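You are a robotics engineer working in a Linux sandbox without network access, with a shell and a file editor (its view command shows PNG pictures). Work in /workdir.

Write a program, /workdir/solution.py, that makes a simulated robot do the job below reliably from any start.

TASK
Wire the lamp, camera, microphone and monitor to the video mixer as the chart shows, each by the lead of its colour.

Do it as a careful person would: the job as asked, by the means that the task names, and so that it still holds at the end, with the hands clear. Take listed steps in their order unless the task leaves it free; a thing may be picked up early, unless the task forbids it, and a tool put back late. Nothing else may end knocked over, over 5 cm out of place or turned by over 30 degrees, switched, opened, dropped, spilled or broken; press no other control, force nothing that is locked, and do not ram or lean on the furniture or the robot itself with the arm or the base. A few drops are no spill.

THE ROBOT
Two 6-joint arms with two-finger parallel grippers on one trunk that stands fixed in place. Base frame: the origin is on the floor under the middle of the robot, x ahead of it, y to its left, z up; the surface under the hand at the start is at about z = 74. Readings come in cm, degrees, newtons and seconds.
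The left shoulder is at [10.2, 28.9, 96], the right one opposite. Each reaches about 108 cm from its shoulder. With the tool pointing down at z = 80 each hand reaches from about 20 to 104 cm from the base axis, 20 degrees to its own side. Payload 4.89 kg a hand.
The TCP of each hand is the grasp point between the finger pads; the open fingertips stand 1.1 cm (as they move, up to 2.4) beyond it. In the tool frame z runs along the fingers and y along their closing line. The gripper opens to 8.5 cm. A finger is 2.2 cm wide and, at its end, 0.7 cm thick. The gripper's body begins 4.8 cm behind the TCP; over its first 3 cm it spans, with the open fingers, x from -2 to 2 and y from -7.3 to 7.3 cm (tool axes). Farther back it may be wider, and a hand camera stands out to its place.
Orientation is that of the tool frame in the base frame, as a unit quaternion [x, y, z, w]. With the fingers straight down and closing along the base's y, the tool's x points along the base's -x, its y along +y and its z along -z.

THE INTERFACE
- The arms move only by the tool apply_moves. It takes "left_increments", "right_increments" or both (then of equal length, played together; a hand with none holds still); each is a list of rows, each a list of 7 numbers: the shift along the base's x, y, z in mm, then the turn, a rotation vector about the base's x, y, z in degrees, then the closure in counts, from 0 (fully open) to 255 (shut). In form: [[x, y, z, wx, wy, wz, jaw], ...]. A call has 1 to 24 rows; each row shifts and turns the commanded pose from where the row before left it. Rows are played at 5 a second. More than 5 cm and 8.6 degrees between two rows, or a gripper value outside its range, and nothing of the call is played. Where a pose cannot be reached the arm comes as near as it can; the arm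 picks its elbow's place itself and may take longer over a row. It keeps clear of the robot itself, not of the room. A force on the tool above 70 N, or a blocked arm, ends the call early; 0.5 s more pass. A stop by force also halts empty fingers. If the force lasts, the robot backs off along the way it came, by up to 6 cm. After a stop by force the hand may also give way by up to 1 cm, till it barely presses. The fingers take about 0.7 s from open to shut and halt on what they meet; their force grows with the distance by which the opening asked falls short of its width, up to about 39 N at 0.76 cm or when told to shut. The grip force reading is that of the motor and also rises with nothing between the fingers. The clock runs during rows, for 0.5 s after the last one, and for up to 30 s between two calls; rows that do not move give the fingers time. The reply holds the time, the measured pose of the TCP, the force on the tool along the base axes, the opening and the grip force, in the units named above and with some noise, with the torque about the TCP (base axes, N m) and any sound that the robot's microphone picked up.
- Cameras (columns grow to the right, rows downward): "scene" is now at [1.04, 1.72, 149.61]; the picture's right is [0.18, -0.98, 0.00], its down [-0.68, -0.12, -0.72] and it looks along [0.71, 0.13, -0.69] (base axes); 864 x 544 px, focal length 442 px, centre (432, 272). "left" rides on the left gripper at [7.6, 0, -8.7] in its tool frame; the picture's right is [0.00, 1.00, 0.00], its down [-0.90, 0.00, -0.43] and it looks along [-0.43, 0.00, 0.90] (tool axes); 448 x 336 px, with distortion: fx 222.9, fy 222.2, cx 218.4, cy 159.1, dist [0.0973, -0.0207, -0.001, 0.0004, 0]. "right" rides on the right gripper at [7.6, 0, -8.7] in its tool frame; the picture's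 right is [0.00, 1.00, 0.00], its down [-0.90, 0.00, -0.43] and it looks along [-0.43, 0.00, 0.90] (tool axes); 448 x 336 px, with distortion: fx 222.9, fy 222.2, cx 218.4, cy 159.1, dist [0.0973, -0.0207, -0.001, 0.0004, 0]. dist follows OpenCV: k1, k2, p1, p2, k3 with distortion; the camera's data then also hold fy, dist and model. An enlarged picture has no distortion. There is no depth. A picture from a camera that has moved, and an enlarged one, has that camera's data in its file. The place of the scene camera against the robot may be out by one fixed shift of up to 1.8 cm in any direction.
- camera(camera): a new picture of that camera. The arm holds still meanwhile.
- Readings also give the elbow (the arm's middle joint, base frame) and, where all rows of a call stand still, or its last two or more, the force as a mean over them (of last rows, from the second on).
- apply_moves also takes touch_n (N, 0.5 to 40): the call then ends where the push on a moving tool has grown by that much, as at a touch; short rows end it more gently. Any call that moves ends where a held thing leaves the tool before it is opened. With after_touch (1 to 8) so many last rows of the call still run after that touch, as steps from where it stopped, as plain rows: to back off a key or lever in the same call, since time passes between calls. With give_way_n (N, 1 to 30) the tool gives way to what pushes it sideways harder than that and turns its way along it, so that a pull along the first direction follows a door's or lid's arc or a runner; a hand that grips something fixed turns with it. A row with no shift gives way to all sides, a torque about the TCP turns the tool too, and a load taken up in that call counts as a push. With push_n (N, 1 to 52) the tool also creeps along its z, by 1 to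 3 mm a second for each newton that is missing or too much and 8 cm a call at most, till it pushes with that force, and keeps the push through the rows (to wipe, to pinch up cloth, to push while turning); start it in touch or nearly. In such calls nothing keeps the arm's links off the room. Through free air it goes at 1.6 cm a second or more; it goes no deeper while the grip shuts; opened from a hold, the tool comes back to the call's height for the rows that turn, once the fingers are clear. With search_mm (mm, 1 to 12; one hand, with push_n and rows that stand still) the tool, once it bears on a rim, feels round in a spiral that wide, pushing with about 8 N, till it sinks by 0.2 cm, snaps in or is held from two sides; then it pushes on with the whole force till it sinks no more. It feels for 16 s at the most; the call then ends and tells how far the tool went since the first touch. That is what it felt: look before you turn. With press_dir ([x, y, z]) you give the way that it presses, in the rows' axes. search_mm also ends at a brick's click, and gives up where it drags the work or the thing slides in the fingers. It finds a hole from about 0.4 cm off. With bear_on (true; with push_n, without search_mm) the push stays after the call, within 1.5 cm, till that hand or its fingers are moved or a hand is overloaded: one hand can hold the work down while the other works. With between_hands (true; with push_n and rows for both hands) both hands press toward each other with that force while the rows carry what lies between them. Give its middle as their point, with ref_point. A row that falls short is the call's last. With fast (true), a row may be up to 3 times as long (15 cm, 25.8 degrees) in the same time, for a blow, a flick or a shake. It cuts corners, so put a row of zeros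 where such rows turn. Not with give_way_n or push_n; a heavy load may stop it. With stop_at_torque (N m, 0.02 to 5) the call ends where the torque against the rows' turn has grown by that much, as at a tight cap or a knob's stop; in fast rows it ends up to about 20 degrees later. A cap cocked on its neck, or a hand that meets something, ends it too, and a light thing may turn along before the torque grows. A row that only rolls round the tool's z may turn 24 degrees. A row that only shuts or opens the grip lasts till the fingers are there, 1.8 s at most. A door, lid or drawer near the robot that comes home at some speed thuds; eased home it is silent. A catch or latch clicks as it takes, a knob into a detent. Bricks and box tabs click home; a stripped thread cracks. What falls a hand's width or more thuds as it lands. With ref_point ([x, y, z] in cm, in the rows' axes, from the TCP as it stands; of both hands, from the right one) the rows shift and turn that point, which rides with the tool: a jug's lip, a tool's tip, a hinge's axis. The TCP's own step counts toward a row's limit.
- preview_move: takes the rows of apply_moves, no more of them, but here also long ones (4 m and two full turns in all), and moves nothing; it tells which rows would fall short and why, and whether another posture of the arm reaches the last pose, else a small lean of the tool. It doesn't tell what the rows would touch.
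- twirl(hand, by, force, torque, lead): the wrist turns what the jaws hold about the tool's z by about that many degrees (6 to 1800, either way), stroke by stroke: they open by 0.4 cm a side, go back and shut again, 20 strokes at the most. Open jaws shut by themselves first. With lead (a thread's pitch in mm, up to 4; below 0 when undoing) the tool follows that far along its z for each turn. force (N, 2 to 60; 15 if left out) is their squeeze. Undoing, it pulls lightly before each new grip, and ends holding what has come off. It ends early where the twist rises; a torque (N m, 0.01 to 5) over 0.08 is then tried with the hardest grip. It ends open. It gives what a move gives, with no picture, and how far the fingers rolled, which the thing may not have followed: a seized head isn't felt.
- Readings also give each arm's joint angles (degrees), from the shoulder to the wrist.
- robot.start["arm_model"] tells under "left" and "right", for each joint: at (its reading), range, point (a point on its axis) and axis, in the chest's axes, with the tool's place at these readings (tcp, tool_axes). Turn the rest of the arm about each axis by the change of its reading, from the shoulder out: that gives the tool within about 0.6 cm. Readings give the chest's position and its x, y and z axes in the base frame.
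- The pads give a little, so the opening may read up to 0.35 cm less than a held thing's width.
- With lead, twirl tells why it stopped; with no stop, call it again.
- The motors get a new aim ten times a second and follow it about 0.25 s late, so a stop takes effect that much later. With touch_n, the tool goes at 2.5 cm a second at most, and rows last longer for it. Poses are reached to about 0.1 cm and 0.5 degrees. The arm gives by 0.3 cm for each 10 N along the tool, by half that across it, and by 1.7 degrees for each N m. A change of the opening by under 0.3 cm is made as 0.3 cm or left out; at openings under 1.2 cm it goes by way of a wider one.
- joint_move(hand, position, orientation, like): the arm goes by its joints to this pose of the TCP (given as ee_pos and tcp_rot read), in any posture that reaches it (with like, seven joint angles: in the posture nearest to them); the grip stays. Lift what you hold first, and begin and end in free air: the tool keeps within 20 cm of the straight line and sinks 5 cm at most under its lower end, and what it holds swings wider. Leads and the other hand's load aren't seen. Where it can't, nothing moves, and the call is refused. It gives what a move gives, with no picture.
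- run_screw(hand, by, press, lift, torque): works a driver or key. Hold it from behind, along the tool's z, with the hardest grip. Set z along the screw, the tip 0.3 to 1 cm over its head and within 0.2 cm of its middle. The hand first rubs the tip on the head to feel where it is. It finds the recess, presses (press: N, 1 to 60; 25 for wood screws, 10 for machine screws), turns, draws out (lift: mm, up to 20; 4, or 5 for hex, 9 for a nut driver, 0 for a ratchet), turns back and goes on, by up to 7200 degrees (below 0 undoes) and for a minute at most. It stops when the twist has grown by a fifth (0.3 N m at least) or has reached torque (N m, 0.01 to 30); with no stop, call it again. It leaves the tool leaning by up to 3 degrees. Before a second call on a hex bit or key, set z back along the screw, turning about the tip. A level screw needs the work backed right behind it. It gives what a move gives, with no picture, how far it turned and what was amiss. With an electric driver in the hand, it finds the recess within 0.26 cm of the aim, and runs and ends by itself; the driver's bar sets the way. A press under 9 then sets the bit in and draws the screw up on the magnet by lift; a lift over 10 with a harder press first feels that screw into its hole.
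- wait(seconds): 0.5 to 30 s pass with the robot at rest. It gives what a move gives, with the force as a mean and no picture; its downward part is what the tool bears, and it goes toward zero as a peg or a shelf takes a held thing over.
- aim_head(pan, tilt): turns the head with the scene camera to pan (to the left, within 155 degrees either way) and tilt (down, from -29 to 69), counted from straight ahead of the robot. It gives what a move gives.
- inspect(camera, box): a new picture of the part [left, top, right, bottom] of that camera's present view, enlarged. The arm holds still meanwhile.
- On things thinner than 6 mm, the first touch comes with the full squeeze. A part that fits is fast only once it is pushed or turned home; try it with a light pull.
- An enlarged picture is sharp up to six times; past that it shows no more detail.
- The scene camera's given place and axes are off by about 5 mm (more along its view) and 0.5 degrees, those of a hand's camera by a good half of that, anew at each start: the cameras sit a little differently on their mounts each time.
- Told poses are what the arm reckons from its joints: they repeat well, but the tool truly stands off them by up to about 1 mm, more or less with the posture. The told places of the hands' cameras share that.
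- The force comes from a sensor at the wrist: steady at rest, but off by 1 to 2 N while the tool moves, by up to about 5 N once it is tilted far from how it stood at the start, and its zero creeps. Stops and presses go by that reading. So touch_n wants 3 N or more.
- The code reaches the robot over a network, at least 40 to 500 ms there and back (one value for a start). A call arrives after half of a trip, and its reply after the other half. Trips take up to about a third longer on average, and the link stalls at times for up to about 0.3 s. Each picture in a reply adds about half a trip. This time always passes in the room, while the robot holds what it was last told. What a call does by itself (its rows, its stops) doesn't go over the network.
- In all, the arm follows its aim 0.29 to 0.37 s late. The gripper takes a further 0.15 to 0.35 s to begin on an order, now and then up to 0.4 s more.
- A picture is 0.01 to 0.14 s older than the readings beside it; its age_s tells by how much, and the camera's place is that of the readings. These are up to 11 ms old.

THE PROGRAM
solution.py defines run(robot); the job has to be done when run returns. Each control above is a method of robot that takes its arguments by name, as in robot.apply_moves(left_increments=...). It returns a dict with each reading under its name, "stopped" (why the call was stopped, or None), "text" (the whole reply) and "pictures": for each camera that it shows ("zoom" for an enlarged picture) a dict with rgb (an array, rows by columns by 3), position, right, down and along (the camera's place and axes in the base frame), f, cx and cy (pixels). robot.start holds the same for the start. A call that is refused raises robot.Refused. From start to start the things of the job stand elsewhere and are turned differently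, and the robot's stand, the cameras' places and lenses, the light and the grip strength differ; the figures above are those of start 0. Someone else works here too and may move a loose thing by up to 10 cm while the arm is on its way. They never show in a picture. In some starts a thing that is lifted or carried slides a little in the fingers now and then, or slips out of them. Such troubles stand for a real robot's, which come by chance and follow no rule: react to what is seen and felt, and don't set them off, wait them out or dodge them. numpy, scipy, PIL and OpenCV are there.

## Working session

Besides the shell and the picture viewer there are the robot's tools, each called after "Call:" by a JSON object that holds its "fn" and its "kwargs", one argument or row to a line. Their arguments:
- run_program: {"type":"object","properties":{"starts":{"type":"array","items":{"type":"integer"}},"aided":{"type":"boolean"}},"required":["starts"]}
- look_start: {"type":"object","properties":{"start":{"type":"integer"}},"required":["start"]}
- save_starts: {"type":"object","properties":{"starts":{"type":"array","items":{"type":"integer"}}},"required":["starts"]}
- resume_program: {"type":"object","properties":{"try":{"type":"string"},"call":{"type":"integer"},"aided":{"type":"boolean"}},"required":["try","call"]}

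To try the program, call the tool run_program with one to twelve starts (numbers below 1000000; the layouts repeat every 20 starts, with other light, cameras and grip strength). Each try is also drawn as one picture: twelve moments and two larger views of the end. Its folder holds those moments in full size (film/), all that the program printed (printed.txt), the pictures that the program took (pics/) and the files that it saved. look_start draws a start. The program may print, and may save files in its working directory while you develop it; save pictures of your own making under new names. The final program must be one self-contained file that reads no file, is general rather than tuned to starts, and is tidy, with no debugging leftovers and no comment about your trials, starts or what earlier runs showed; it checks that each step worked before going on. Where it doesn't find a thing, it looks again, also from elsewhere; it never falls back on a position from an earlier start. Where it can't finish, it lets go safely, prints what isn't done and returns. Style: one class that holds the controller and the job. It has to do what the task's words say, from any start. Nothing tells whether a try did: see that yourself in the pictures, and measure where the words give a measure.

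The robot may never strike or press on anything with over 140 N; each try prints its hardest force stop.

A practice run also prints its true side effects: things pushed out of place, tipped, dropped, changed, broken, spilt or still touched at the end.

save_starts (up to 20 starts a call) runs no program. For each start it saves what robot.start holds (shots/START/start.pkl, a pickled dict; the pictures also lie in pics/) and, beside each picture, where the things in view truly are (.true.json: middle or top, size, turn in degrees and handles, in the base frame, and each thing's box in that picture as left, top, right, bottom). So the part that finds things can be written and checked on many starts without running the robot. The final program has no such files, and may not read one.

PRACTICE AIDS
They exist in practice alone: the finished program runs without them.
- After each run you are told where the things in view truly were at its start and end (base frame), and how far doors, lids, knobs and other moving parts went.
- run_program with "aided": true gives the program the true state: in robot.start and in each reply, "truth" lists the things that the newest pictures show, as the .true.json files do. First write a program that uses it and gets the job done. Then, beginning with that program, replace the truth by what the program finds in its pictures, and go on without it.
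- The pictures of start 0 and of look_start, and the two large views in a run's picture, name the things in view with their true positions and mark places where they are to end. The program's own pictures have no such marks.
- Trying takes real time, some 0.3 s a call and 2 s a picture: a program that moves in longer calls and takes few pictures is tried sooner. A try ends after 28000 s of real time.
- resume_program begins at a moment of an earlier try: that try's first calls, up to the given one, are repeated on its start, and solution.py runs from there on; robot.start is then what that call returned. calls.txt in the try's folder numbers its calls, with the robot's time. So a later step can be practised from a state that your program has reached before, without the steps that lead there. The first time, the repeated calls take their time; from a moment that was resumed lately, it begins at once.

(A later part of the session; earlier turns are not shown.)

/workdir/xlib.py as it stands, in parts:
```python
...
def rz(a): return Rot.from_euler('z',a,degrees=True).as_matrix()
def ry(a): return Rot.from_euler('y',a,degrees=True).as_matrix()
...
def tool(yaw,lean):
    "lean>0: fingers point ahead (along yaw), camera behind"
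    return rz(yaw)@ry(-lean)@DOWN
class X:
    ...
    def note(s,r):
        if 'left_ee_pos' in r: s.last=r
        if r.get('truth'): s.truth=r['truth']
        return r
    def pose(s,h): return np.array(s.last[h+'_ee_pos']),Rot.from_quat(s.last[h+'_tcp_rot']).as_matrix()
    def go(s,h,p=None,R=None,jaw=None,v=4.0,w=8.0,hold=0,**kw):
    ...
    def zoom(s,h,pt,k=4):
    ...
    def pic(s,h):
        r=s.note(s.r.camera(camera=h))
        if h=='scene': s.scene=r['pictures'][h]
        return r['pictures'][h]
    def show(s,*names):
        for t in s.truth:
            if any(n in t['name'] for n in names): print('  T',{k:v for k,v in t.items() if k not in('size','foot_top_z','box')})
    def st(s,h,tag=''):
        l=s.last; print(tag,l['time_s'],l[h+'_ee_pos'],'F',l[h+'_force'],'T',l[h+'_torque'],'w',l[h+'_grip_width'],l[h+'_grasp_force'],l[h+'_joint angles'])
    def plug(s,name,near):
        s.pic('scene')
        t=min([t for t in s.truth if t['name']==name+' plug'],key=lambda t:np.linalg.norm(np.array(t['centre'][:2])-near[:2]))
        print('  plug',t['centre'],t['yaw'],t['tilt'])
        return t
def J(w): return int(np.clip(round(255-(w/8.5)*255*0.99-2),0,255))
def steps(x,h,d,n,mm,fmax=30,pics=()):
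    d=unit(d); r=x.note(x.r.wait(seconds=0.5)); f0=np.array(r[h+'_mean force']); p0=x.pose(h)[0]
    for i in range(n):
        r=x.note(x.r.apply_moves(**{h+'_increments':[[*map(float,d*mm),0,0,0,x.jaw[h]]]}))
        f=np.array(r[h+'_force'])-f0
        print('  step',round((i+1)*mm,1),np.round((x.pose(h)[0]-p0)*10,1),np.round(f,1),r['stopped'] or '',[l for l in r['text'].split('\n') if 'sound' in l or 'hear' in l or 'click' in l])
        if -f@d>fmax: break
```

View /workdir/my/a.png

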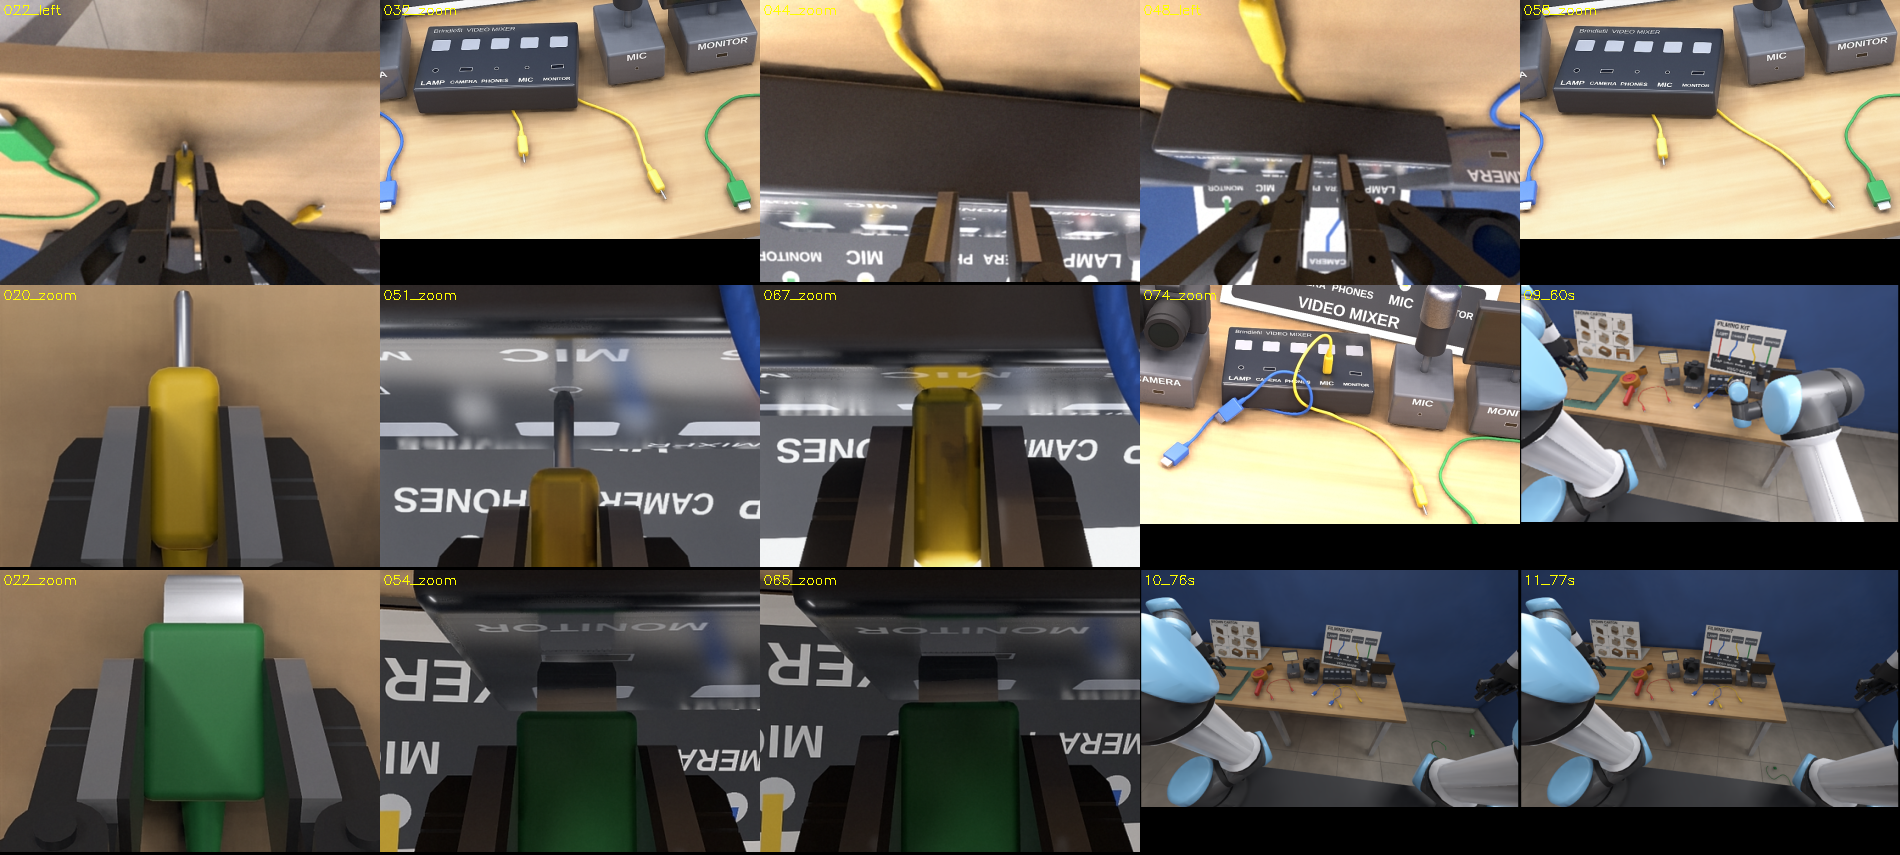

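```bash
cd /workdir; cat > e2.py <<'E'
import sys
def scan(x,h,s,F,R,tipt,d,e1,e2,offs):
    out=[]
    cmd=x.pose(h)[0]
    def mv(q,hold=0):
        nonlocal cmd
        x.note(x.r.apply_moves(**{h+'_increments':[[*map(float,(q-cmd)*10),0,0,0,255]]+[[0]*6+[255]]*hold})); cmd=q
    tip=lambda: x.pose(h)[0]+x.pose(h)[1]@tipt-s
    for o in offs:
        q=s+e1*o[0]+e2*o[1]-R@tipt
        mv(q-d*0.2,1); t=tip(); f0=np.array(x.last[h+'_force'])
        mv(q+d*0.3,1); t2=tip(); f=np.array(x.last[h+'_force'])-f0
        print('o %.1f %.1f -> %.1f %.1f depth %.1f F %.1f %.1f %.1f'%(10*t@e1,10*t@e2,10*t2@e1,10*t2@e2,10*t2@d,-f@d,f@e1,f@e2)); out.append((t2@d,o))
        mv(q-d*0.2)
    return out
def finish(x,h,s,F,R,tipt,d,e1,e2):
    x.go(h,s-d*1.2-R@tipt,R,hold=2); x.zoom(h,s,4); x.go(h,s-d*.3-R@tipt,R,hold=2)
    g=np.arange(-.21,.22,.06)
    def best(o,k):
        m=max(v for v,_ in o); lo=min(v for v,_ in o); return np.mean([p[k] for v,p in o if v>(m+lo)/2])
    a=best(scan(x,h,s,F,R,tipt,d,e1,e2,[(v,0) for v in g]),0)
    b=best(scan(x,h,s,F,R,tipt,d,e1,e2,[(a,v) for v in g]),1)
    scan(x,h,s,F,R,tipt,d,e1,e2,[(a,b)]); x.zoom(h,s,4)
    steps(x,h,d,13,2.0,22); x.zoom(h,s,4)
    steps(x,h,-d,1,4); x.go(h,jaw=J(3.2)); x.go(h,x.pose(h)[0]-R[:,2]*8); x.go(h,[45,55 if h=='left' else -55,105],tool(0,0)); x.pic('scene'); x.zoom('scene',s-[6,0,0],4); x.show('lamp','mic','camera')
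def dev(x,h,col,near,s,syaw,L):
    t=x.plug(col,near); c=np.array(t['centre']); yaw=(t['yaw']+90)%360-180; a=15
    x.go(h,c+[-3,0,18],tool(yaw/2,0),jaw=J(3.5))
    R=tool(yaw,a); d=rz(yaw)[:,0]; g=c-d*(L-2.2); p=g-R[:,2]*1.75+[0,0,0.4]
    x.go(h,p+[0,0,12],R); x.go(h,p,R,hold=2); x.go(h,jaw=255); x.st(h); p,R=x.pose(h); tipt=R.T@(c+d*L-p); tipt[1]=0
    x.go(h,p+[0,0,3]); x.go(h,p+[0,0,3],tool(yaw/2,a)); R=tool(syaw,a); x.go(h,R=R); F=rz(syaw)
    finish(x,h,np.array(s),F,R,tipt,F[:,0],F[:,1],F[:,2])
def mix(x,h,col,near,s,syaw,L):
    t=x.plug(col,near); c=np.array(t['centre']); yaw=t['yaw']-90; a=33
    y1=(yaw+360)%360-180
    R=tool(y1,-a); d=rz(yaw)[:,0]; g=c-d*(L-2.2); p=g-R[:,2]*1.75+[0,0,0.55]
    x.go(h,p+[0,0,4],R,jaw=J(3.5)); x.go(h,p,R,hold=2); x.go(h,jaw=255); x.st(h,'grip'); p,R=x.pose(h); tipt=R.T@(c+d*L-p); tipt[1]=0
    x.go(h,p+[0,0,8],tool(y1,0)); R=tool(syaw,90-a); F=rz(syaw)
    finish(x,h,np.array(s),F,R,tipt,-F[:,2],F[:,1],F[:,0])
def run(robot):
    sys.stdout=open('log.txt','w',buffering=1)
    x=X(robot); n=int(os.getcwd().split('start')[-1])
    x.go('left',[45,60,105]); x.go('right',[45,-55,105])
    if n==30: dev(x,'right','yellow',[62,-11],[76,-12,77],0,2.7)
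    if n==50: dev(x,'left','red',[58,46],np.array([83.9,38.7,77])-rz(16)[:,0]*5.5,16,2.5)
    if n==70: dev(x,'left','blue',[65,19],[74.1,24,77],0,2.45)
    if n==90: mix(x,'left','blue',[58,7],np.array([82.6,5.4,78.8])+rz(5)@[-2.5,4,0],5,2.45)
    if n==7:
        h='left'; c=np.array([82.5,0.5,74]); R=tool(0,45); tipt=np.array([-0.9,0,2.3]); pt=np.array([-6.5,2,3.8]); piv=np.array([5.5,0,0])
        q=lambda t,e:c+(piv+ry(t)@(pt-piv)+[e,0,0])-R@tipt
        x.go('right',[62,-20,82],tool(50,45))
        x.go(h,q(0,-1.5)+[0,0,5],R,jaw=J(1.6)); x.go(h,q(0,-1.5)); x.go(h,q(0,0.8),touch_n=3,v=0.25); x.st(h,'touch'); print(np.round(x.pose(h)[0]-q(0,0),2))
        steps(x,h,[1,0,0],1,2); steps(x,h,[0.5,0,1],6,3); x.zoom('right',[76,-5,75],3); x.zoom(h,[76,0,75],1.5); x.show('mixer')
        x.r.wait(seconds=6); x.zoom('right',[76,-5,75],3)
        steps(x,h,[-0.3,0,-1],3,5); x.go(h,[65,2,92],tool(0,10)); x.pic(h); x.show('mixer')
E
cat xlib.py e2.py > solution.py
```

```text
(no output)
```

Call:
{"fn": "run_program", "kwargs": {
  "starts": [7,30,50,70,90],
  "aided": true
}}

```text
start 7: the program ran to its end; ended at 39 s after 25 calls; force stops 0; side effects: none; picture: runs/010_start7/film.png
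truly, at the start (base frame, cm): red lead middle [72.8, 25.1, 74.4]; red plug middle [67.6, 36.1, 74.6], turned -119.0 degrees; red plug middle [60.3, 24.2, 74.6], turned -120.0 degrees; blue lead middle [74.4, 22.4, 74.3]; blue plug middle [64.6, 30.3, 74.6], turned -96.0 degrees; blue plug middle [63.8, 16.3, 74.6], turned -95.0 degrees; yellow lead middle [78.5, -7.9, 74.3]; yellow plug middle [68.3, -15.2, 74.6], turned -89.0 degrees; yellow plug middle [67.9, -1.2, 74.6], turned -89.0 degrees; green lead middle [64.9, -31.4, 74.3]; green plug middle [54.9, -38.7, 74.6], turned -88.0 degrees; green plug middle [54.5, -24.7, 74.6], turned -88.0 degrees; video lamp middle [83.4, 32.6, 84.2], turned -75.0 degrees; field monitor middle [81.5, -29.0, 83.0], turned -90.0 degrees; video camera middle [86.1, 18.5, 82.0], turned -93.0 degrees; red tape gun middle [72.4, 55.4, 76.9], turned 10.0 degrees
truly, at the end (base frame, cm): red lead middle [72.8, 25.1, 74.4]; red plug middle [67.6, 36.1, 74.6], turned -119.0 degrees; red plug middle [60.3, 24.2, 74.6], turned -120.0 degrees; blue lead middle [74.4, 22.4, 74.3]; blue plug middle [64.6, 30.3, 74.6], turned -96.0 degrees; blue plug middle [63.8, 16.3, 74.6], turned -95.0 degrees; yellow lead middle [78.5, -7.9, 74.3]; yellow plug middle [68.3, -15.2, 74.6], turned -89.0 degrees; yellow plug middle [67.9, -1.2, 74.6], turned -89.0 degrees; green lead middle [64.9, -31.4, 74.3]; green plug middle [54.5, -24.7, 74.6], turned -88.0 degrees; desk microphone middle [81.5, -17.1, 84.0], turned -90.0 degrees; field monitor middle [81.5, -29.0, 83.0], turned -90.0 degrees; video mixer middle [83.1, 0.5, 76.5], turned -91.0 degrees; video camera middle [86.1, 18.5, 82.0], turned -93.0 degrees; video lamp middle [83.4, 32.6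, 84.2], turned -75.0 degrees
truly, parts that move: brown carton right bottom flap turns from 90 (shut) to 0 (open) degrees: -0 at the start, -0 to -0 on the way, -0 at the end; brown carton back bottom flap turns from 90 (shut) to 0 (open) degrees: 0 at the start, 0 to 0 on the way, 0 at the end; brown carton right wall turns from 90 (shut) to 0 (open) degrees: 2 at the start, 2 to 2 on the way, 2 at the end

start 30: the program ran to its end; ended at 97 s after 87 calls; force stops 0; side effects: none; picture: runs/010_start30/film.png
truly, at the start (base frame, cm): red lead middle [70.4, 47.1, 74.3]; red plug middle [58.1, 46.4, 74.6], turned -52.0 degrees; red plug middle [66.6, 35.4, 74.6], turned -52.0 degrees; blue lead middle [70.8, 8.4, 74.3]; blue plug middle [65.3, 19.5, 74.6], turned -119.0 degrees; blue plug middle [58.5, 7.2, 74.6], turned -119.0 degrees; yellow lead middle [68.8, -0.3, 74.4]; yellow plug middle [62.6, -11.3, 74.6], turned -63.0 degrees; yellow plug middle [56.3, 1.2, 74.6], turned -63.0 degrees; green lead middle [70.6, -22.3, 74.3]; green plug middle [64.2, -32.8, 74.6], turned -66.0 degrees; green plug middle [58.5, -20.0, 74.6], turned -66.0 degrees; field monitor middle [81.5, -24.0, 83.0], turned -90.0 degrees; desk microphone middle [81.5, -12.0, 84.0], turned -90.0 degrees; video camera middle [80.1, 24.0, 82.0], turned -90.0 degrees; video lamp middle [83.9, 38.7, 84.2], turned -74.0 degrees
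truly, at the end (base frame, cm): red lead middle [70.4, 47.1, 74.3]; red plug middle [58.1, 46.4, 74.6], turned -52.0 degrees; red plug middle [66.6, 35.4, 74.6], turned -52.0 degrees; blue lead middle [70.8, 8.4, 74.3]; blue plug middle [65.3, 19.5, 74.6], turned -119.0 degrees; blue plug middle [58.5, 7.2, 74.6], turned -119.0 degrees; yellow lead middle [68.2, 0.7, 75.0]; yellow plug middle [75.6, -11.9, 77.0], turned 90.0 degrees; yellow plug middle [56.3, 1.2, 74.6], turned -48.0 degrees; green lead middle [70.6, -22.3, 74.3]; green plug middle [64.2, -32.8, 74.6], turned -66.0 degrees; green plug middle [58.5, -20.0, 74.6], turned -66.0 degrees; brown carton right bottom flap middle [61.5, 81.5, 74.6], turned to -0.0 degrees (shut 90.0, open 0.0); red tape gun middle [72.4, 60.4, 76.9], turned 10.0 degrees; brown carton back bottom flap middle [61.1, 85.0, 75.3], turned to 0.0 degrees (shut 90.0, open 0.0); brown carton right wall middle [69.5, 81.5, 74.6], turned to 2.0 degrees (shut 90.0, open 0.0)
truly, parts that move: brown carton right bottom flap turns from 90 (shut) to 0 (open) degrees: -0 at the start, -0 to -0 on the way, -0 at the end; brown carton back bottom flap turns from 90 (shut) to 0 (open) degrees: 0 at the start, 0 to 0 on the way, 0 at the end; brown carton right wall turns from 90 (shut) to 0 (open) degrees: 2 at the start, 2 to 2 on the way, 2 at the end

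start 50: the program ran to its end; ended at 100 s after 87 calls; force stops 0; side effects: none; picture: runs/010_start50/film.png
truly, at the start (base frame, cm): red lead middle [70.4, 47.1, 74.3]; red plug middle [58.1, 46.4, 74.6], turned -52.0 degrees; red plug middle [66.6, 35.4, 74.6], turned -52.0 degrees; blue lead middle [70.8, 8.4, 74.3]; blue plug middle [65.3, 19.5, 74.6], turned -119.0 degrees; blue plug middle [58.5, 7.2, 74.6], turned -119.0 degrees; yellow lead middle [68.8, -0.3, 74.4]; yellow plug middle [62.6, -11.3, 74.6], turned -63.0 degrees; yellow plug middle [56.3, 1.2, 74.6], turned -63.0 degrees; green lead middle [70.6, -22.3, 74.3]; green plug middle [64.2, -32.8, 74.6], turned -66.0 degrees; green plug middle [58.5, -20.0, 74.6], turned -66.0 degrees; field monitor middle [81.5, -24.0, 83.0], turned -90.0 degrees; video camera middle [80.1, 24.0, 82.0], turned -90.0 degrees; desk microphone middle [81.5, -12.0, 84.0], turned -90.0 degrees; video lamp middle [83.9, 38.7, 84.2], turned -74.0 degrees
truly, at the end (base frame, cm): red lead middle [65.5, 39.6, 74.9]; red plug middle [78.0, 37.2, 77.0], turned 106.0 degrees; red plug middle [67.4, 36.9, 74.6], turned 9.0 degrees; blue lead middle [70.8, 8.4, 74.3]; blue plug middle [65.3, 19.5, 74.6], turned -119.0 degrees; blue plug middle [58.5, 7.2, 74.6], turned -119.0 degrees; yellow lead middle [68.8, -0.3, 74.4]; yellow plug middle [62.6, -11.3, 74.6], turned -63.0 degrees; yellow plug middle [56.3, 1.2, 74.6], turned -63.0 degrees; green lead middle [70.6, -22.3, 74.3]; green plug middle [64.2, -32.8, 74.6], turned -66.0 degrees; green plug middle [58.5, -20.0, 74.6], turned -66.0 degrees; red tape gun middle [72.4, 60.4, 76.9], turned 10.0 degrees; brown carton right bottom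 flap middle [61.5, 81.5, 74.6], turned to -0.0 degrees (shut 90.0, open 0.0)
truly, parts that move: brown carton right bottom flap turns from 90 (shut) to 0 (open) degrees: -0 at the start, -0 to -0 on the way, -0 at the end; brown carton back bottom flap turns from 90 (shut) to 0 (open) degrees: 0 at the start, 0 to 0 on the way, 0 at the end; brown carton right wall turns from 90 (shut) to 0 (open) degrees: 2 at the start, 2 to 2 on the way, 2 at the end

start 70: the program ran to its end; ended at 122 s after 84 calls; force stops 0; side effects: none; picture: runs/010_start70/film.png
truly, at the start (base frame, cm): red lead middle [70.4, 47.1, 74.3]; red plug middle [58.1, 46.4, 74.6], turned -52.0 degrees; red plug middle [66.6, 35.4, 74.6], turned -52.0 degrees; blue lead middle [70.8, 8.4, 74.3]; blue plug middle [65.3, 19.5, 74.6], turned -119.0 degrees; blue plug middle [58.5, 7.2, 74.6], turned -119.0 degrees; yellow lead middle [68.8, -0.3, 74.4]; yellow plug middle [62.6, -11.3, 74.6], turned -63.0 degrees; yellow plug middle [56.3, 1.2, 74.6], turned -63.0 degrees; green lead middle [70.6, -22.3, 74.3]; green plug middle [64.2, -32.8, 74.6], turned -66.0 degrees; green plug middle [58.5, -20.0, 74.6], turned -66.0 degrees; field monitor middle [81.5, -24.0, 83.0], turned -90.0 degrees; desk microphone middle [81.5, -12.0, 84.0], turned -90.0 degrees; video camera middle [80.1, 24.0, 82.0], turned -90.0 degrees
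truly, at the end (base frame, cm): red lead middle [70.4, 47.1, 74.3]; red plug middle [58.1, 46.4, 74.6], turned -52.0 degrees; red plug middle [66.6, 35.4, 74.6], turned -52.0 degrees; blue lead middle [69.3, 10.3, 74.8]; blue plug middle [72.6, 23.9, 77.0], turned 90.0 degrees; blue plug middle [58.4, 7.1, 74.6], turned -124.0 degrees; yellow lead middle [68.8, -0.3, 74.4]; yellow plug middle [62.6, -11.3, 74.6], turned -63.0 degrees; yellow plug middle [56.3, 1.2, 74.6], turned -63.0 degrees; green lead middle [70.6, -22.3, 74.3]; green plug middle [64.2, -32.8, 74.6], turned -66.0 degrees; green plug middle [58.5, -20.0, 74.6], turned -66.0 degrees; red tape gun middle [72.4, 60.4, 76.9], turned 10.0 degrees; brown carton right bottom flap middle [61.5, 81.5, 74.6], turned to -0.0 degrees (shut 90.0, open 0.0)
truly, parts that move: brown carton right bottom flap turns from 90 (shut) to 0 (open) degrees: -0 at the start, -0 to -0 on the way, -0 at the end; brown carton back bottom flap turns from 90 (shut) to 0 (open) degrees: 0 at the start, 0 to 0 on the way, 0 at the end; brown carton right wall turns from 90 (shut) to 0 (open) degrees: 2 at the start, 2 to 2 on the way, 2 at the end

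start 90: the program ran to its end; ended at 88 s after 78 calls; force stops 0; side effects: none; picture: runs/010_start90/film.png
truly, at the start (base frame, cm): red lead middle [70.4, 47.1, 74.3]; red plug middle [58.1, 46.4, 74.6], turned -52.0 degrees; red plug middle [66.6, 35.4, 74.6], turned -52.0 degrees; blue lead middle [70.8, 8.4, 74.3]; blue plug middle [65.3, 19.5, 74.6], turned -119.0 degrees; blue plug middle [58.5, 7.2, 74.6], turned -119.0 degrees; yellow lead middle [68.8, -0.3, 74.4]; yellow plug middle [62.6, -11.3, 74.6], turned -63.0 degrees; yellow plug middle [56.3, 1.2, 74.6], turned -63.0 degrees; green lead middle [70.6, -22.3, 74.3]; green plug middle [64.2, -32.8, 74.6], turned -66.0 degrees; green plug middle [58.5, -20.0, 74.6], turned -66.0 degrees; field monitor middle [81.5, -24.0, 83.0], turned -90.0 degrees; desk microphone middle [81.5, -12.0, 84.0], turned -90.0 degrees; video camera middle [80.1, 24.0, 82.0], turned -90.0 degrees; video lamp middle [83.9, 38.7, 84.2], turned -74.0 degrees
truly, at the end (base frame, cm): red lead middle [70.4, 47.1, 74.3]; red plug middle [58.1, 46.4, 74.6], turned -52.0 degrees; red plug middle [66.6, 35.4, 74.6], turned -52.0 degrees; blue lead middle [74.4, 9.1, 76.9]; blue plug middle [65.3, 19.5, 74.6], turned -118.0 degrees; blue plug middle [78.0, 9.3, 80.4], turned -166.0 degrees; yellow lead middle [70.9, 0.3, 74.5]; yellow plug middle [62.7, -11.0, 74.6], turned -57.0 degrees; yellow plug middle [60.2, 2.6, 74.6], turned -62.0 degrees; green lead middle [70.6, -22.3, 74.3]; green plug middle [64.2, -32.8, 74.6], turned -66.0 degrees; green plug middle [58.5, -20.0, 74.6], turned -66.0 degrees; red tape gun middle [72.4, 60.4, 76.9], turned 10.0 degrees; brown carton right bottom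 flap middle [61.5, 81.5, 74.6], turned to -0.0 degrees (shut 90.0, open 0.0)
truly, parts that move: brown carton right bottom flap turns from 90 (shut) to 0 (open) degrees: -0 at the start, -0 to -0 on the way, -0 at the end; brown carton back bottom flap turns from 90 (shut) to 0 (open) degrees: 0 at the start, 0 to 0 on the way, 0 at the end; brown carton right wall turns from 90 (shut) to 0 (open) degrees: 2 at the start, 2 to 2 on the way, 2 at the end
```

```bash
cd /workdir; for d in runs/010*; do echo $d; cat $d/log.txt | sed 's/  */ /g; s/\[\]//; s/step //' | cut -c1-110; done
```

```text
runs/010_start30
 plug [62.6, -11.3, 74.6] -63.0 90
 15.6 [63.44, -10.84, 76.69] F [-0.9, 1.4, 0.7] T [-0.14, -0.12, 0.07] w 1.22 40.9 [17.5, 44.2, 0.0, 83.4, 112
o -2.3 0.4 -> -2.1 0.0 depth -1.1 F 12.5 -0.8 2.7
o -2.3 -0.0 -> -0.0 -0.2 depth 1.7 F 4.4 4.4 -2.4
o -1.8 0.7 -> -0.0 -0.2 depth 1.9 F 2.8 1.9 -1.5
o -0.6 1.0 -> 0.1 -0.3 depth 2.2 F 3.0 1.7 -2.0
o 0.3 0.8 -> 0.2 -0.2 depth 2.0 F 3.3 -0.6 -1.6
o 0.5 1.0 -> 0.0 0.1 depth 2.3 F 4.2 -0.6 -1.6
o 1.6 1.0 -> 0.5 0.0 depth 1.6 F 4.4 -2.4 -1.6
o 2.0 1.1 -> 0.5 0.0 depth 1.7 F 4.8 -2.8 -1.2
o 0.4 -2.2 -> 0.4 -1.5 depth -0.2 F 6.8 0.4 1.9
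o 0.1 -1.7 -> 0.6 -1.4 depth 0.1 F 5.9 0.5 2.0
o 1.0 -1.4 -> 0.3 -0.3 depth 2.0 F 2.6 -1.0 1.1
o 0.8 -0.5 -> 0.4 -0.4 depth 2.1 F 2.4 -0.4 0.9
o 0.4 -0.4 -> 0.5 -0.3 depth 2.2 F 2.5 -0.1 0.2
o 0.4 0.6 -> 0.5 -0.0 depth 1.2 F 3.1 0.9 -1.5
o 0.7 0.9 -> 0.5 -0.1 depth 1.8 F 2.6 -0.3 -2.5
o 0.5 2.2 -> 0.4 0.5 depth 0.3 F 6.6 -0.4 -2.2
o 0.7 0.6 -> 0.5 -0.2 depth 2.1 F 2.4 -0.4 -1.7
 2.0 [2.1 0.3 0.1] [-0.3 -0.2 -0.1] 
 4.0 [ 3.6 -0.2 -0.7] [-2.4 -0.1 -1.5] 
 6.0 [ 4.8 -0.4 -0.9] [-4.4 -0.7 -1.9] 
 8.0 [ 7.5 -0.2 -1. ] [-2.4 -1.3 -2.1] 
 10.0 [ 8.9 -0.3 -0.9] [-3.9 -1.5 -2.3] 
 12.0 [ 9.6 -0.2 -1.1] [-7.5 -1.8 -1. ] 
 14.0 [10.6 0. -0.7] [-10.9 -0.7 -0.3] 
 16.0 [11.6 -0.1 -0.7] [-14.1 -1.6 0.7] 
 18.0 [15.5 -0.2 -1. ] [-9.8 -2.3 -0.7] ['heard: snap']
 20.0 [15.6 -0.3 -0.9] [-13.8 -1.5 0.4] 
 22.0 [17.8 0.3 -0.8] [-12.5 -0.7 -0.3] 
 24.0 [20.1 0.7 -0.9] [-12.7 0.7 -0.7] 
 26.0 [24.1 0.4 -0.9] [-7.2 0.6 -3. ] 
 4 [-0.2 -0.1 -0.2] [13.5 1.3 -2. ] 
off right [-0.21 -0.02 0.02] 0.11 [15.2, 35.0, 0.0, 91.1, 140.8, 94.0, 14.9]
runs/010_start50
 plug [58.1, 46.4, 74.6] -52.0 90
 13.6 [58.66, 46.83, 76.7] F [-0.1, -0.1, 1.5] T [0.04, -0.03, 0.01] w 1.21 43.2 [-21.8, 30.7, 0.0, 109.2, 125
o -2.8 0.3 -> -1.1 0.1 depth 2.0 F 4.2 3.3 0.9
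o -1.7 0.1 -> -1.1 0.0 depth 2.0 F 4.2 2.9 0.9
o -1.5 0.1 -> -1.1 0.2 depth 2.6 F 2.2 0.9 1.7
o -0.6 -0.1 -> -0.6 0.0 depth 2.1 F 2.8 -2.1 0.5
o -0.1 0.1 -> -0.5 0.1 depth 2.3 F 2.7 -1.4 0.3
o 1.1 0.3 -> -0.4 0.1 depth 1.7 F 3.2 -2.2 1.5
o 1.2 0.2 -> 1.2 -0.1 depth 2.5 F 2.3 -1.9 -0.1
o 2.7 0.0 -> 1.4 -0.1 depth 2.2 F 2.2 -0.7 0.2
o 1.3 -1.9 -> 0.4 -1.9 depth 2.1 F 1.2 -1.1 0.4
o 0.9 -2.1 -> 0.9 -1.0 depth 2.4 F 1.8 -2.3 -0.4
o 1.1 -0.9 -> 1.1 -0.6 depth 2.6 F 1.8 -0.5 0.3
o 0.9 -0.8 -> 0.2 -0.1 depth 1.7 F 3.7 -3.2 1.8
o 0.5 -0.1 -> 0.3 -0.0 depth 2.3 F 3.6 -2.4 0.1
o 1.2 1.1 -> 0.7 0.1 depth 2.2 F 2.2 -1.1 -0.8
o 0.7 1.2 -> 0.8 0.4 depth 2.3 F 1.8 0.2 -3.0
o 0.2 2.5 -> 0.7 2.3 depth 2.7 F 1.1 0.4 -0.5
o 1.6 0.5 -> 0.8 0.0 depth 2.7 F 2.6 -1.3 -0.6
 2.0 [1.9 1.3 0.1] [-0.5 -0.3 0. ] 
 4.0 [ 3.6 1.3 -0.3] [-1.2 -1.6 0.4] 
 6.0 [ 4.8 1.8 -0.3] [-2.8 -3.2 0.9] 
 8.0 [ 6. 1.9 -0.3] [-4.6 -3.6 1.6] 
 10.0 [ 7.4 2.2 -0.2] [-6.4 -3.6 2. ] 
 12.0 [ 8. 2.4 -0.1] [-9.8 -3.7 2.5] 
 14.0 [9. 2.5 0. ] [-13.4 -3.8 3. ] 
 16.0 [12.8 3.9 -0.1] [-8.3 -4.4 2.2] ['heard: snap']
 18.0 [12.9 3.8 -0.1] [-12.6 -4.6 3.6] 
 20.0 [13.4 4.1 0.2] [-16.1 -6.2 4.2] 
 22.0 [15.7 5.1 0. ] [-14. -5.9 1.6] 
 24.0 [20.3 6.1 -0.2] [-8.4 -3.8 0.6] 
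 26.0 [21.4 6.6 -0.1] [-12. -4.5 2.2] 
 4 [-0.2 0. -0.2] [10.3 0.8 -2.9] 
off left [ 0.07 -0.12 -0.09] 0.11 [-37.3, -12.8, 0.0, 115.1, 102.3, 89.9, -37.3]
runs/010_start7
STOP stopped in row 8 (left hand): the force on the tool changed by as much as was asked; the commanded pose n
off left [-0.96 -0.05 -0.01] 0.0 [26.0, 52.4, 0.0, 94.1, 188.5, 108.2, 19.0]
touch 16.1 [73.58, 2.45, 78.78] F [0.5, -0.4, 0.1] T [0.02, 0.1, 0.06] w 1.72 0.1 [26.0, 52.4, 0.0, 94.1, 188.
[-0.16 -0.05 -0.01]
 2 [ 0.1 -0.1 -0.1] [-5.7 -0.5 1.8] 
 3 [0.7 0. 0.7] [-1.4 0.9 -3.4] 
 6 [1.8 0. 2.3] [-2.3 1.3 -5.2] 
 9 [ 1.9 -0.2 4. ] [-5.1 1.3 -7.9] 
 12 [ 4.2 -0.2 8. ] [-1.9 0.5 -6.1] 
 15 [ 4.4 -0.3 9.7] [-4.1 1.4 -6.9] 
 18 [ 6.5 0. 13.1] [-2.5 1.6 -6.2] 
 T {'name': 'video mixer', 'centre': [83.1, 0.5, 76.5], 'yaw': -91.0, 'tilt': 1}
 5 [-1.8 0. -2.7] [-0.8 -1. 4.4] 
 10 [-3.4 -0.1 -4.5] [-1.9 -0.2 9.8] 
 15 [ -4.1 -0.1 -14.3] [ 0.1 -0.4 0.8] 
 T {'name': 'video mixer', 'centre': [83.1, 0.5, 76.5], 'yaw': -91.0, 'tilt': 0}
runs/010_start70
 plug [65.3, 19.5, 74.6] -119.0 90
 16.5 [65.89, 19.14, 76.69] F [-0.5, 0.6, 0.5] T [-0.13, -0.06, 0.02] w 2.09 32.7 [10.6, 42.7, 0.0, 86.3, 114.
o -2.1 -0.2 -> -1.6 -0.0 depth 0.8 F 8.7 3.1 1.1
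o -2.0 0.0 -> -1.1 0.0 depth 1.5 F 4.1 1.1 0.2
o -0.3 -0.1 -> -1.0 0.1 depth 1.7 F 3.8 -0.4 0.7
o -0.6 -0.1 -> -0.2 -0.0 depth 1.8 F 4.2 -1.0 1.2
o 0.4 0.0 -> 0.1 -0.0 depth 1.8 F 2.3 -0.4 0.2
o 0.9 0.0 -> 0.5 0.1 depth 0.7 F 5.7 -2.1 2.1
o 1.2 0.0 -> 1.7 -0.7 depth 0.3 F 8.7 0.1 0.9
o 2.1 -0.3 -> 2.5 -0.7 depth 0.2 F 8.6 0.4 0.5
o -0.9 -1.7 -> -0.7 -0.8 depth 1.5 F 3.0 -0.3 1.5
o -1.1 -1.9 -> -0.9 -0.6 depth 1.5 F 2.8 -0.5 1.5
o -1.2 -0.3 -> -1.0 -0.7 depth 1.5 F 3.6 0.2 0.4
o -1.1 -0.4 -> -1.1 -0.5 depth 1.4 F 4.1 0.4 -0.3
o -1.2 0.4 -> -0.7 -0.6 depth 1.3 F 3.1 -0.2 -2.0
o -0.5 1.1 -> -0.5 -0.3 depth 1.5 F 2.8 -1.2 -2.2
o -0.9 1.8 -> -0.4 0.3 depth 1.3 F 3.1 -0.1 -2.6
o -0.9 2.3 -> -0.5 0.6 depth 1.5 F 3.8 -0.6 -2.8
o -1.0 -0.8 -> -0.7 0.1 depth 2.0 F 3.5 -0.7 1.5
 2.0 [ 1.9 0.3 -0.1] [-0.3 -0.1 0.3] 
 4.0 [3.6 0.3 0.8] [-2.3 0.3 2.4] 
 6.0 [4.5 0.3 1. ] [-4.2 0.7 3.1] 
 8.0 [5.3 0.2 1.1] [-8.6 0.7 3.9] 
 10.0 [6.7 0.4 1.2] [-9.9 0.1 3.3] 
 12.0 [7.8 0.2 1.1] [-14.8 1.7 5. ] 
 14.0 [11.6 0.4 1.4] [-6.6 0.7 2.6] ['heard: snap']
 16.0 [11.7 0.4 1.4] [-13.2 -0.5 5. ] 
 18.0 [11.9 0.4 1.5] [-19.9 1.8 6.2] 
 20.0 [12.6 0. 1.1] [-24.6 1.7 6.5] 
 4 [-0.1 0.1 -0.2] [13.9 -1.7 -2.7] 
off left [ 0.31 0.02 -0.11] 0.58 [4.6, 28.4, 0.0, 103.0, 146.4, 91.3, 4.4]
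runs/010_start90
 plug [58.5, 7.2, 74.6] -119.0 89
off left [ 0.08 -0.08 -0.11] 0.25 [22.8, 50.2, 0.0, 65.5, 82.6, 93.6, -5.1]
grip 11.5 [59.56, 6.66, 76.64] F [-1.2, 0.6, 0.1] T [-0.05, -0.13, 0.01] w 2.12 31.7 [22.6, 52.4, 0.0, 67.5, 8
o -2.0 0.0 -> -2.5 0.0 depth -0.9 F 6.8 0.9 -0.8
o -2.6 -0.0 -> -1.6 -0.3 depth -1.0 F 7.7 0.4 -1.3
o -1.6 0.6 -> -1.6 0.5 depth -0.7 F 6.4 1.2 -0.3
o -0.5 -0.1 -> -0.7 -0.1 depth -1.0 F 6.6 0.8 -0.9
o -0.6 0.1 -> 0.0 -0.1 depth -0.9 F 7.9 0.4 -1.4
o -0.1 -0.2 -> 0.7 -0.4 depth -0.8 F 7.9 0.7 -0.4
o 0.5 -0.2 -> 1.2 -0.3 depth -0.9 F 8.1 1.7 -1.2
o 1.3 -0.4 -> 1.7 -0.4 depth -0.8 F 6.9 1.5 -0.9
o 0.3 -2.7 -> -0.2 -3.6 depth -0.1 F 5.8 -0.8 -1.7
o 1.3 -1.7 -> 1.2 -1.5 depth -0.9 F 6.5 -0.3 -0.2
o 1.1 -2.3 -> 1.1 -1.4 depth -0.9 F 6.6 0.3 0.3
o 1.0 -1.8 -> 1.1 -0.4 depth -0.8 F 6.0 0.2 -0.8
o 0.9 -0.9 -> 1.0 -0.7 depth -0.8 F 6.9 0.2 -0.5
o 1.3 0.5 -> 1.2 0.5 depth -0.9 F 5.9 0.3 -0.9
o 1.3 0.2 -> 1.1 0.9 depth -0.9 F 6.2 0.4 0.5
o 1.1 0.9 -> 1.2 1.0 depth -0.6 F 5.1 0.9 -0.2
o 0.9 -2.6 -> 1.2 -2.6 depth -0.9 F 6.0 0.4 -0.7
 2.0 [ 0. 0.4 -1.1] [-0.1 0.3 0.2] 
 4.0 [-0.1 0.4 -1.2] [-0. 0.1 3.7] 
 6.0 [-0.2 0.4 -1.3] [-0.6 0.4 7.7] 
 8.0 [-0.3 0.3 -1.5] [-0.8 0.6 11.9] 
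 10.0 [-0.4 0.3 -1.6] [-0.9 1. 15.6] 
 12.0 [-0.3 -0.2 -1.9] [-3.7 1.1 19.4] 
 14.0 [-0.4 -0.3 -1.9] [-3.5 1.4 22.6] 
 4 [0.4 0. 0.3] [ 1.2 -0.5 -6.3] 
off left [ 0.1 -0.01 -0.81] 0.96 [24.8, 45.8, 0.0, 105.3, 204.1, 114.6, 17.4]
off left [-0.14 -0.05 -0.09] 0.57 [-37.6, -13.2, 0.0, 115.4, 102.4, 89.8, -38.1]
```

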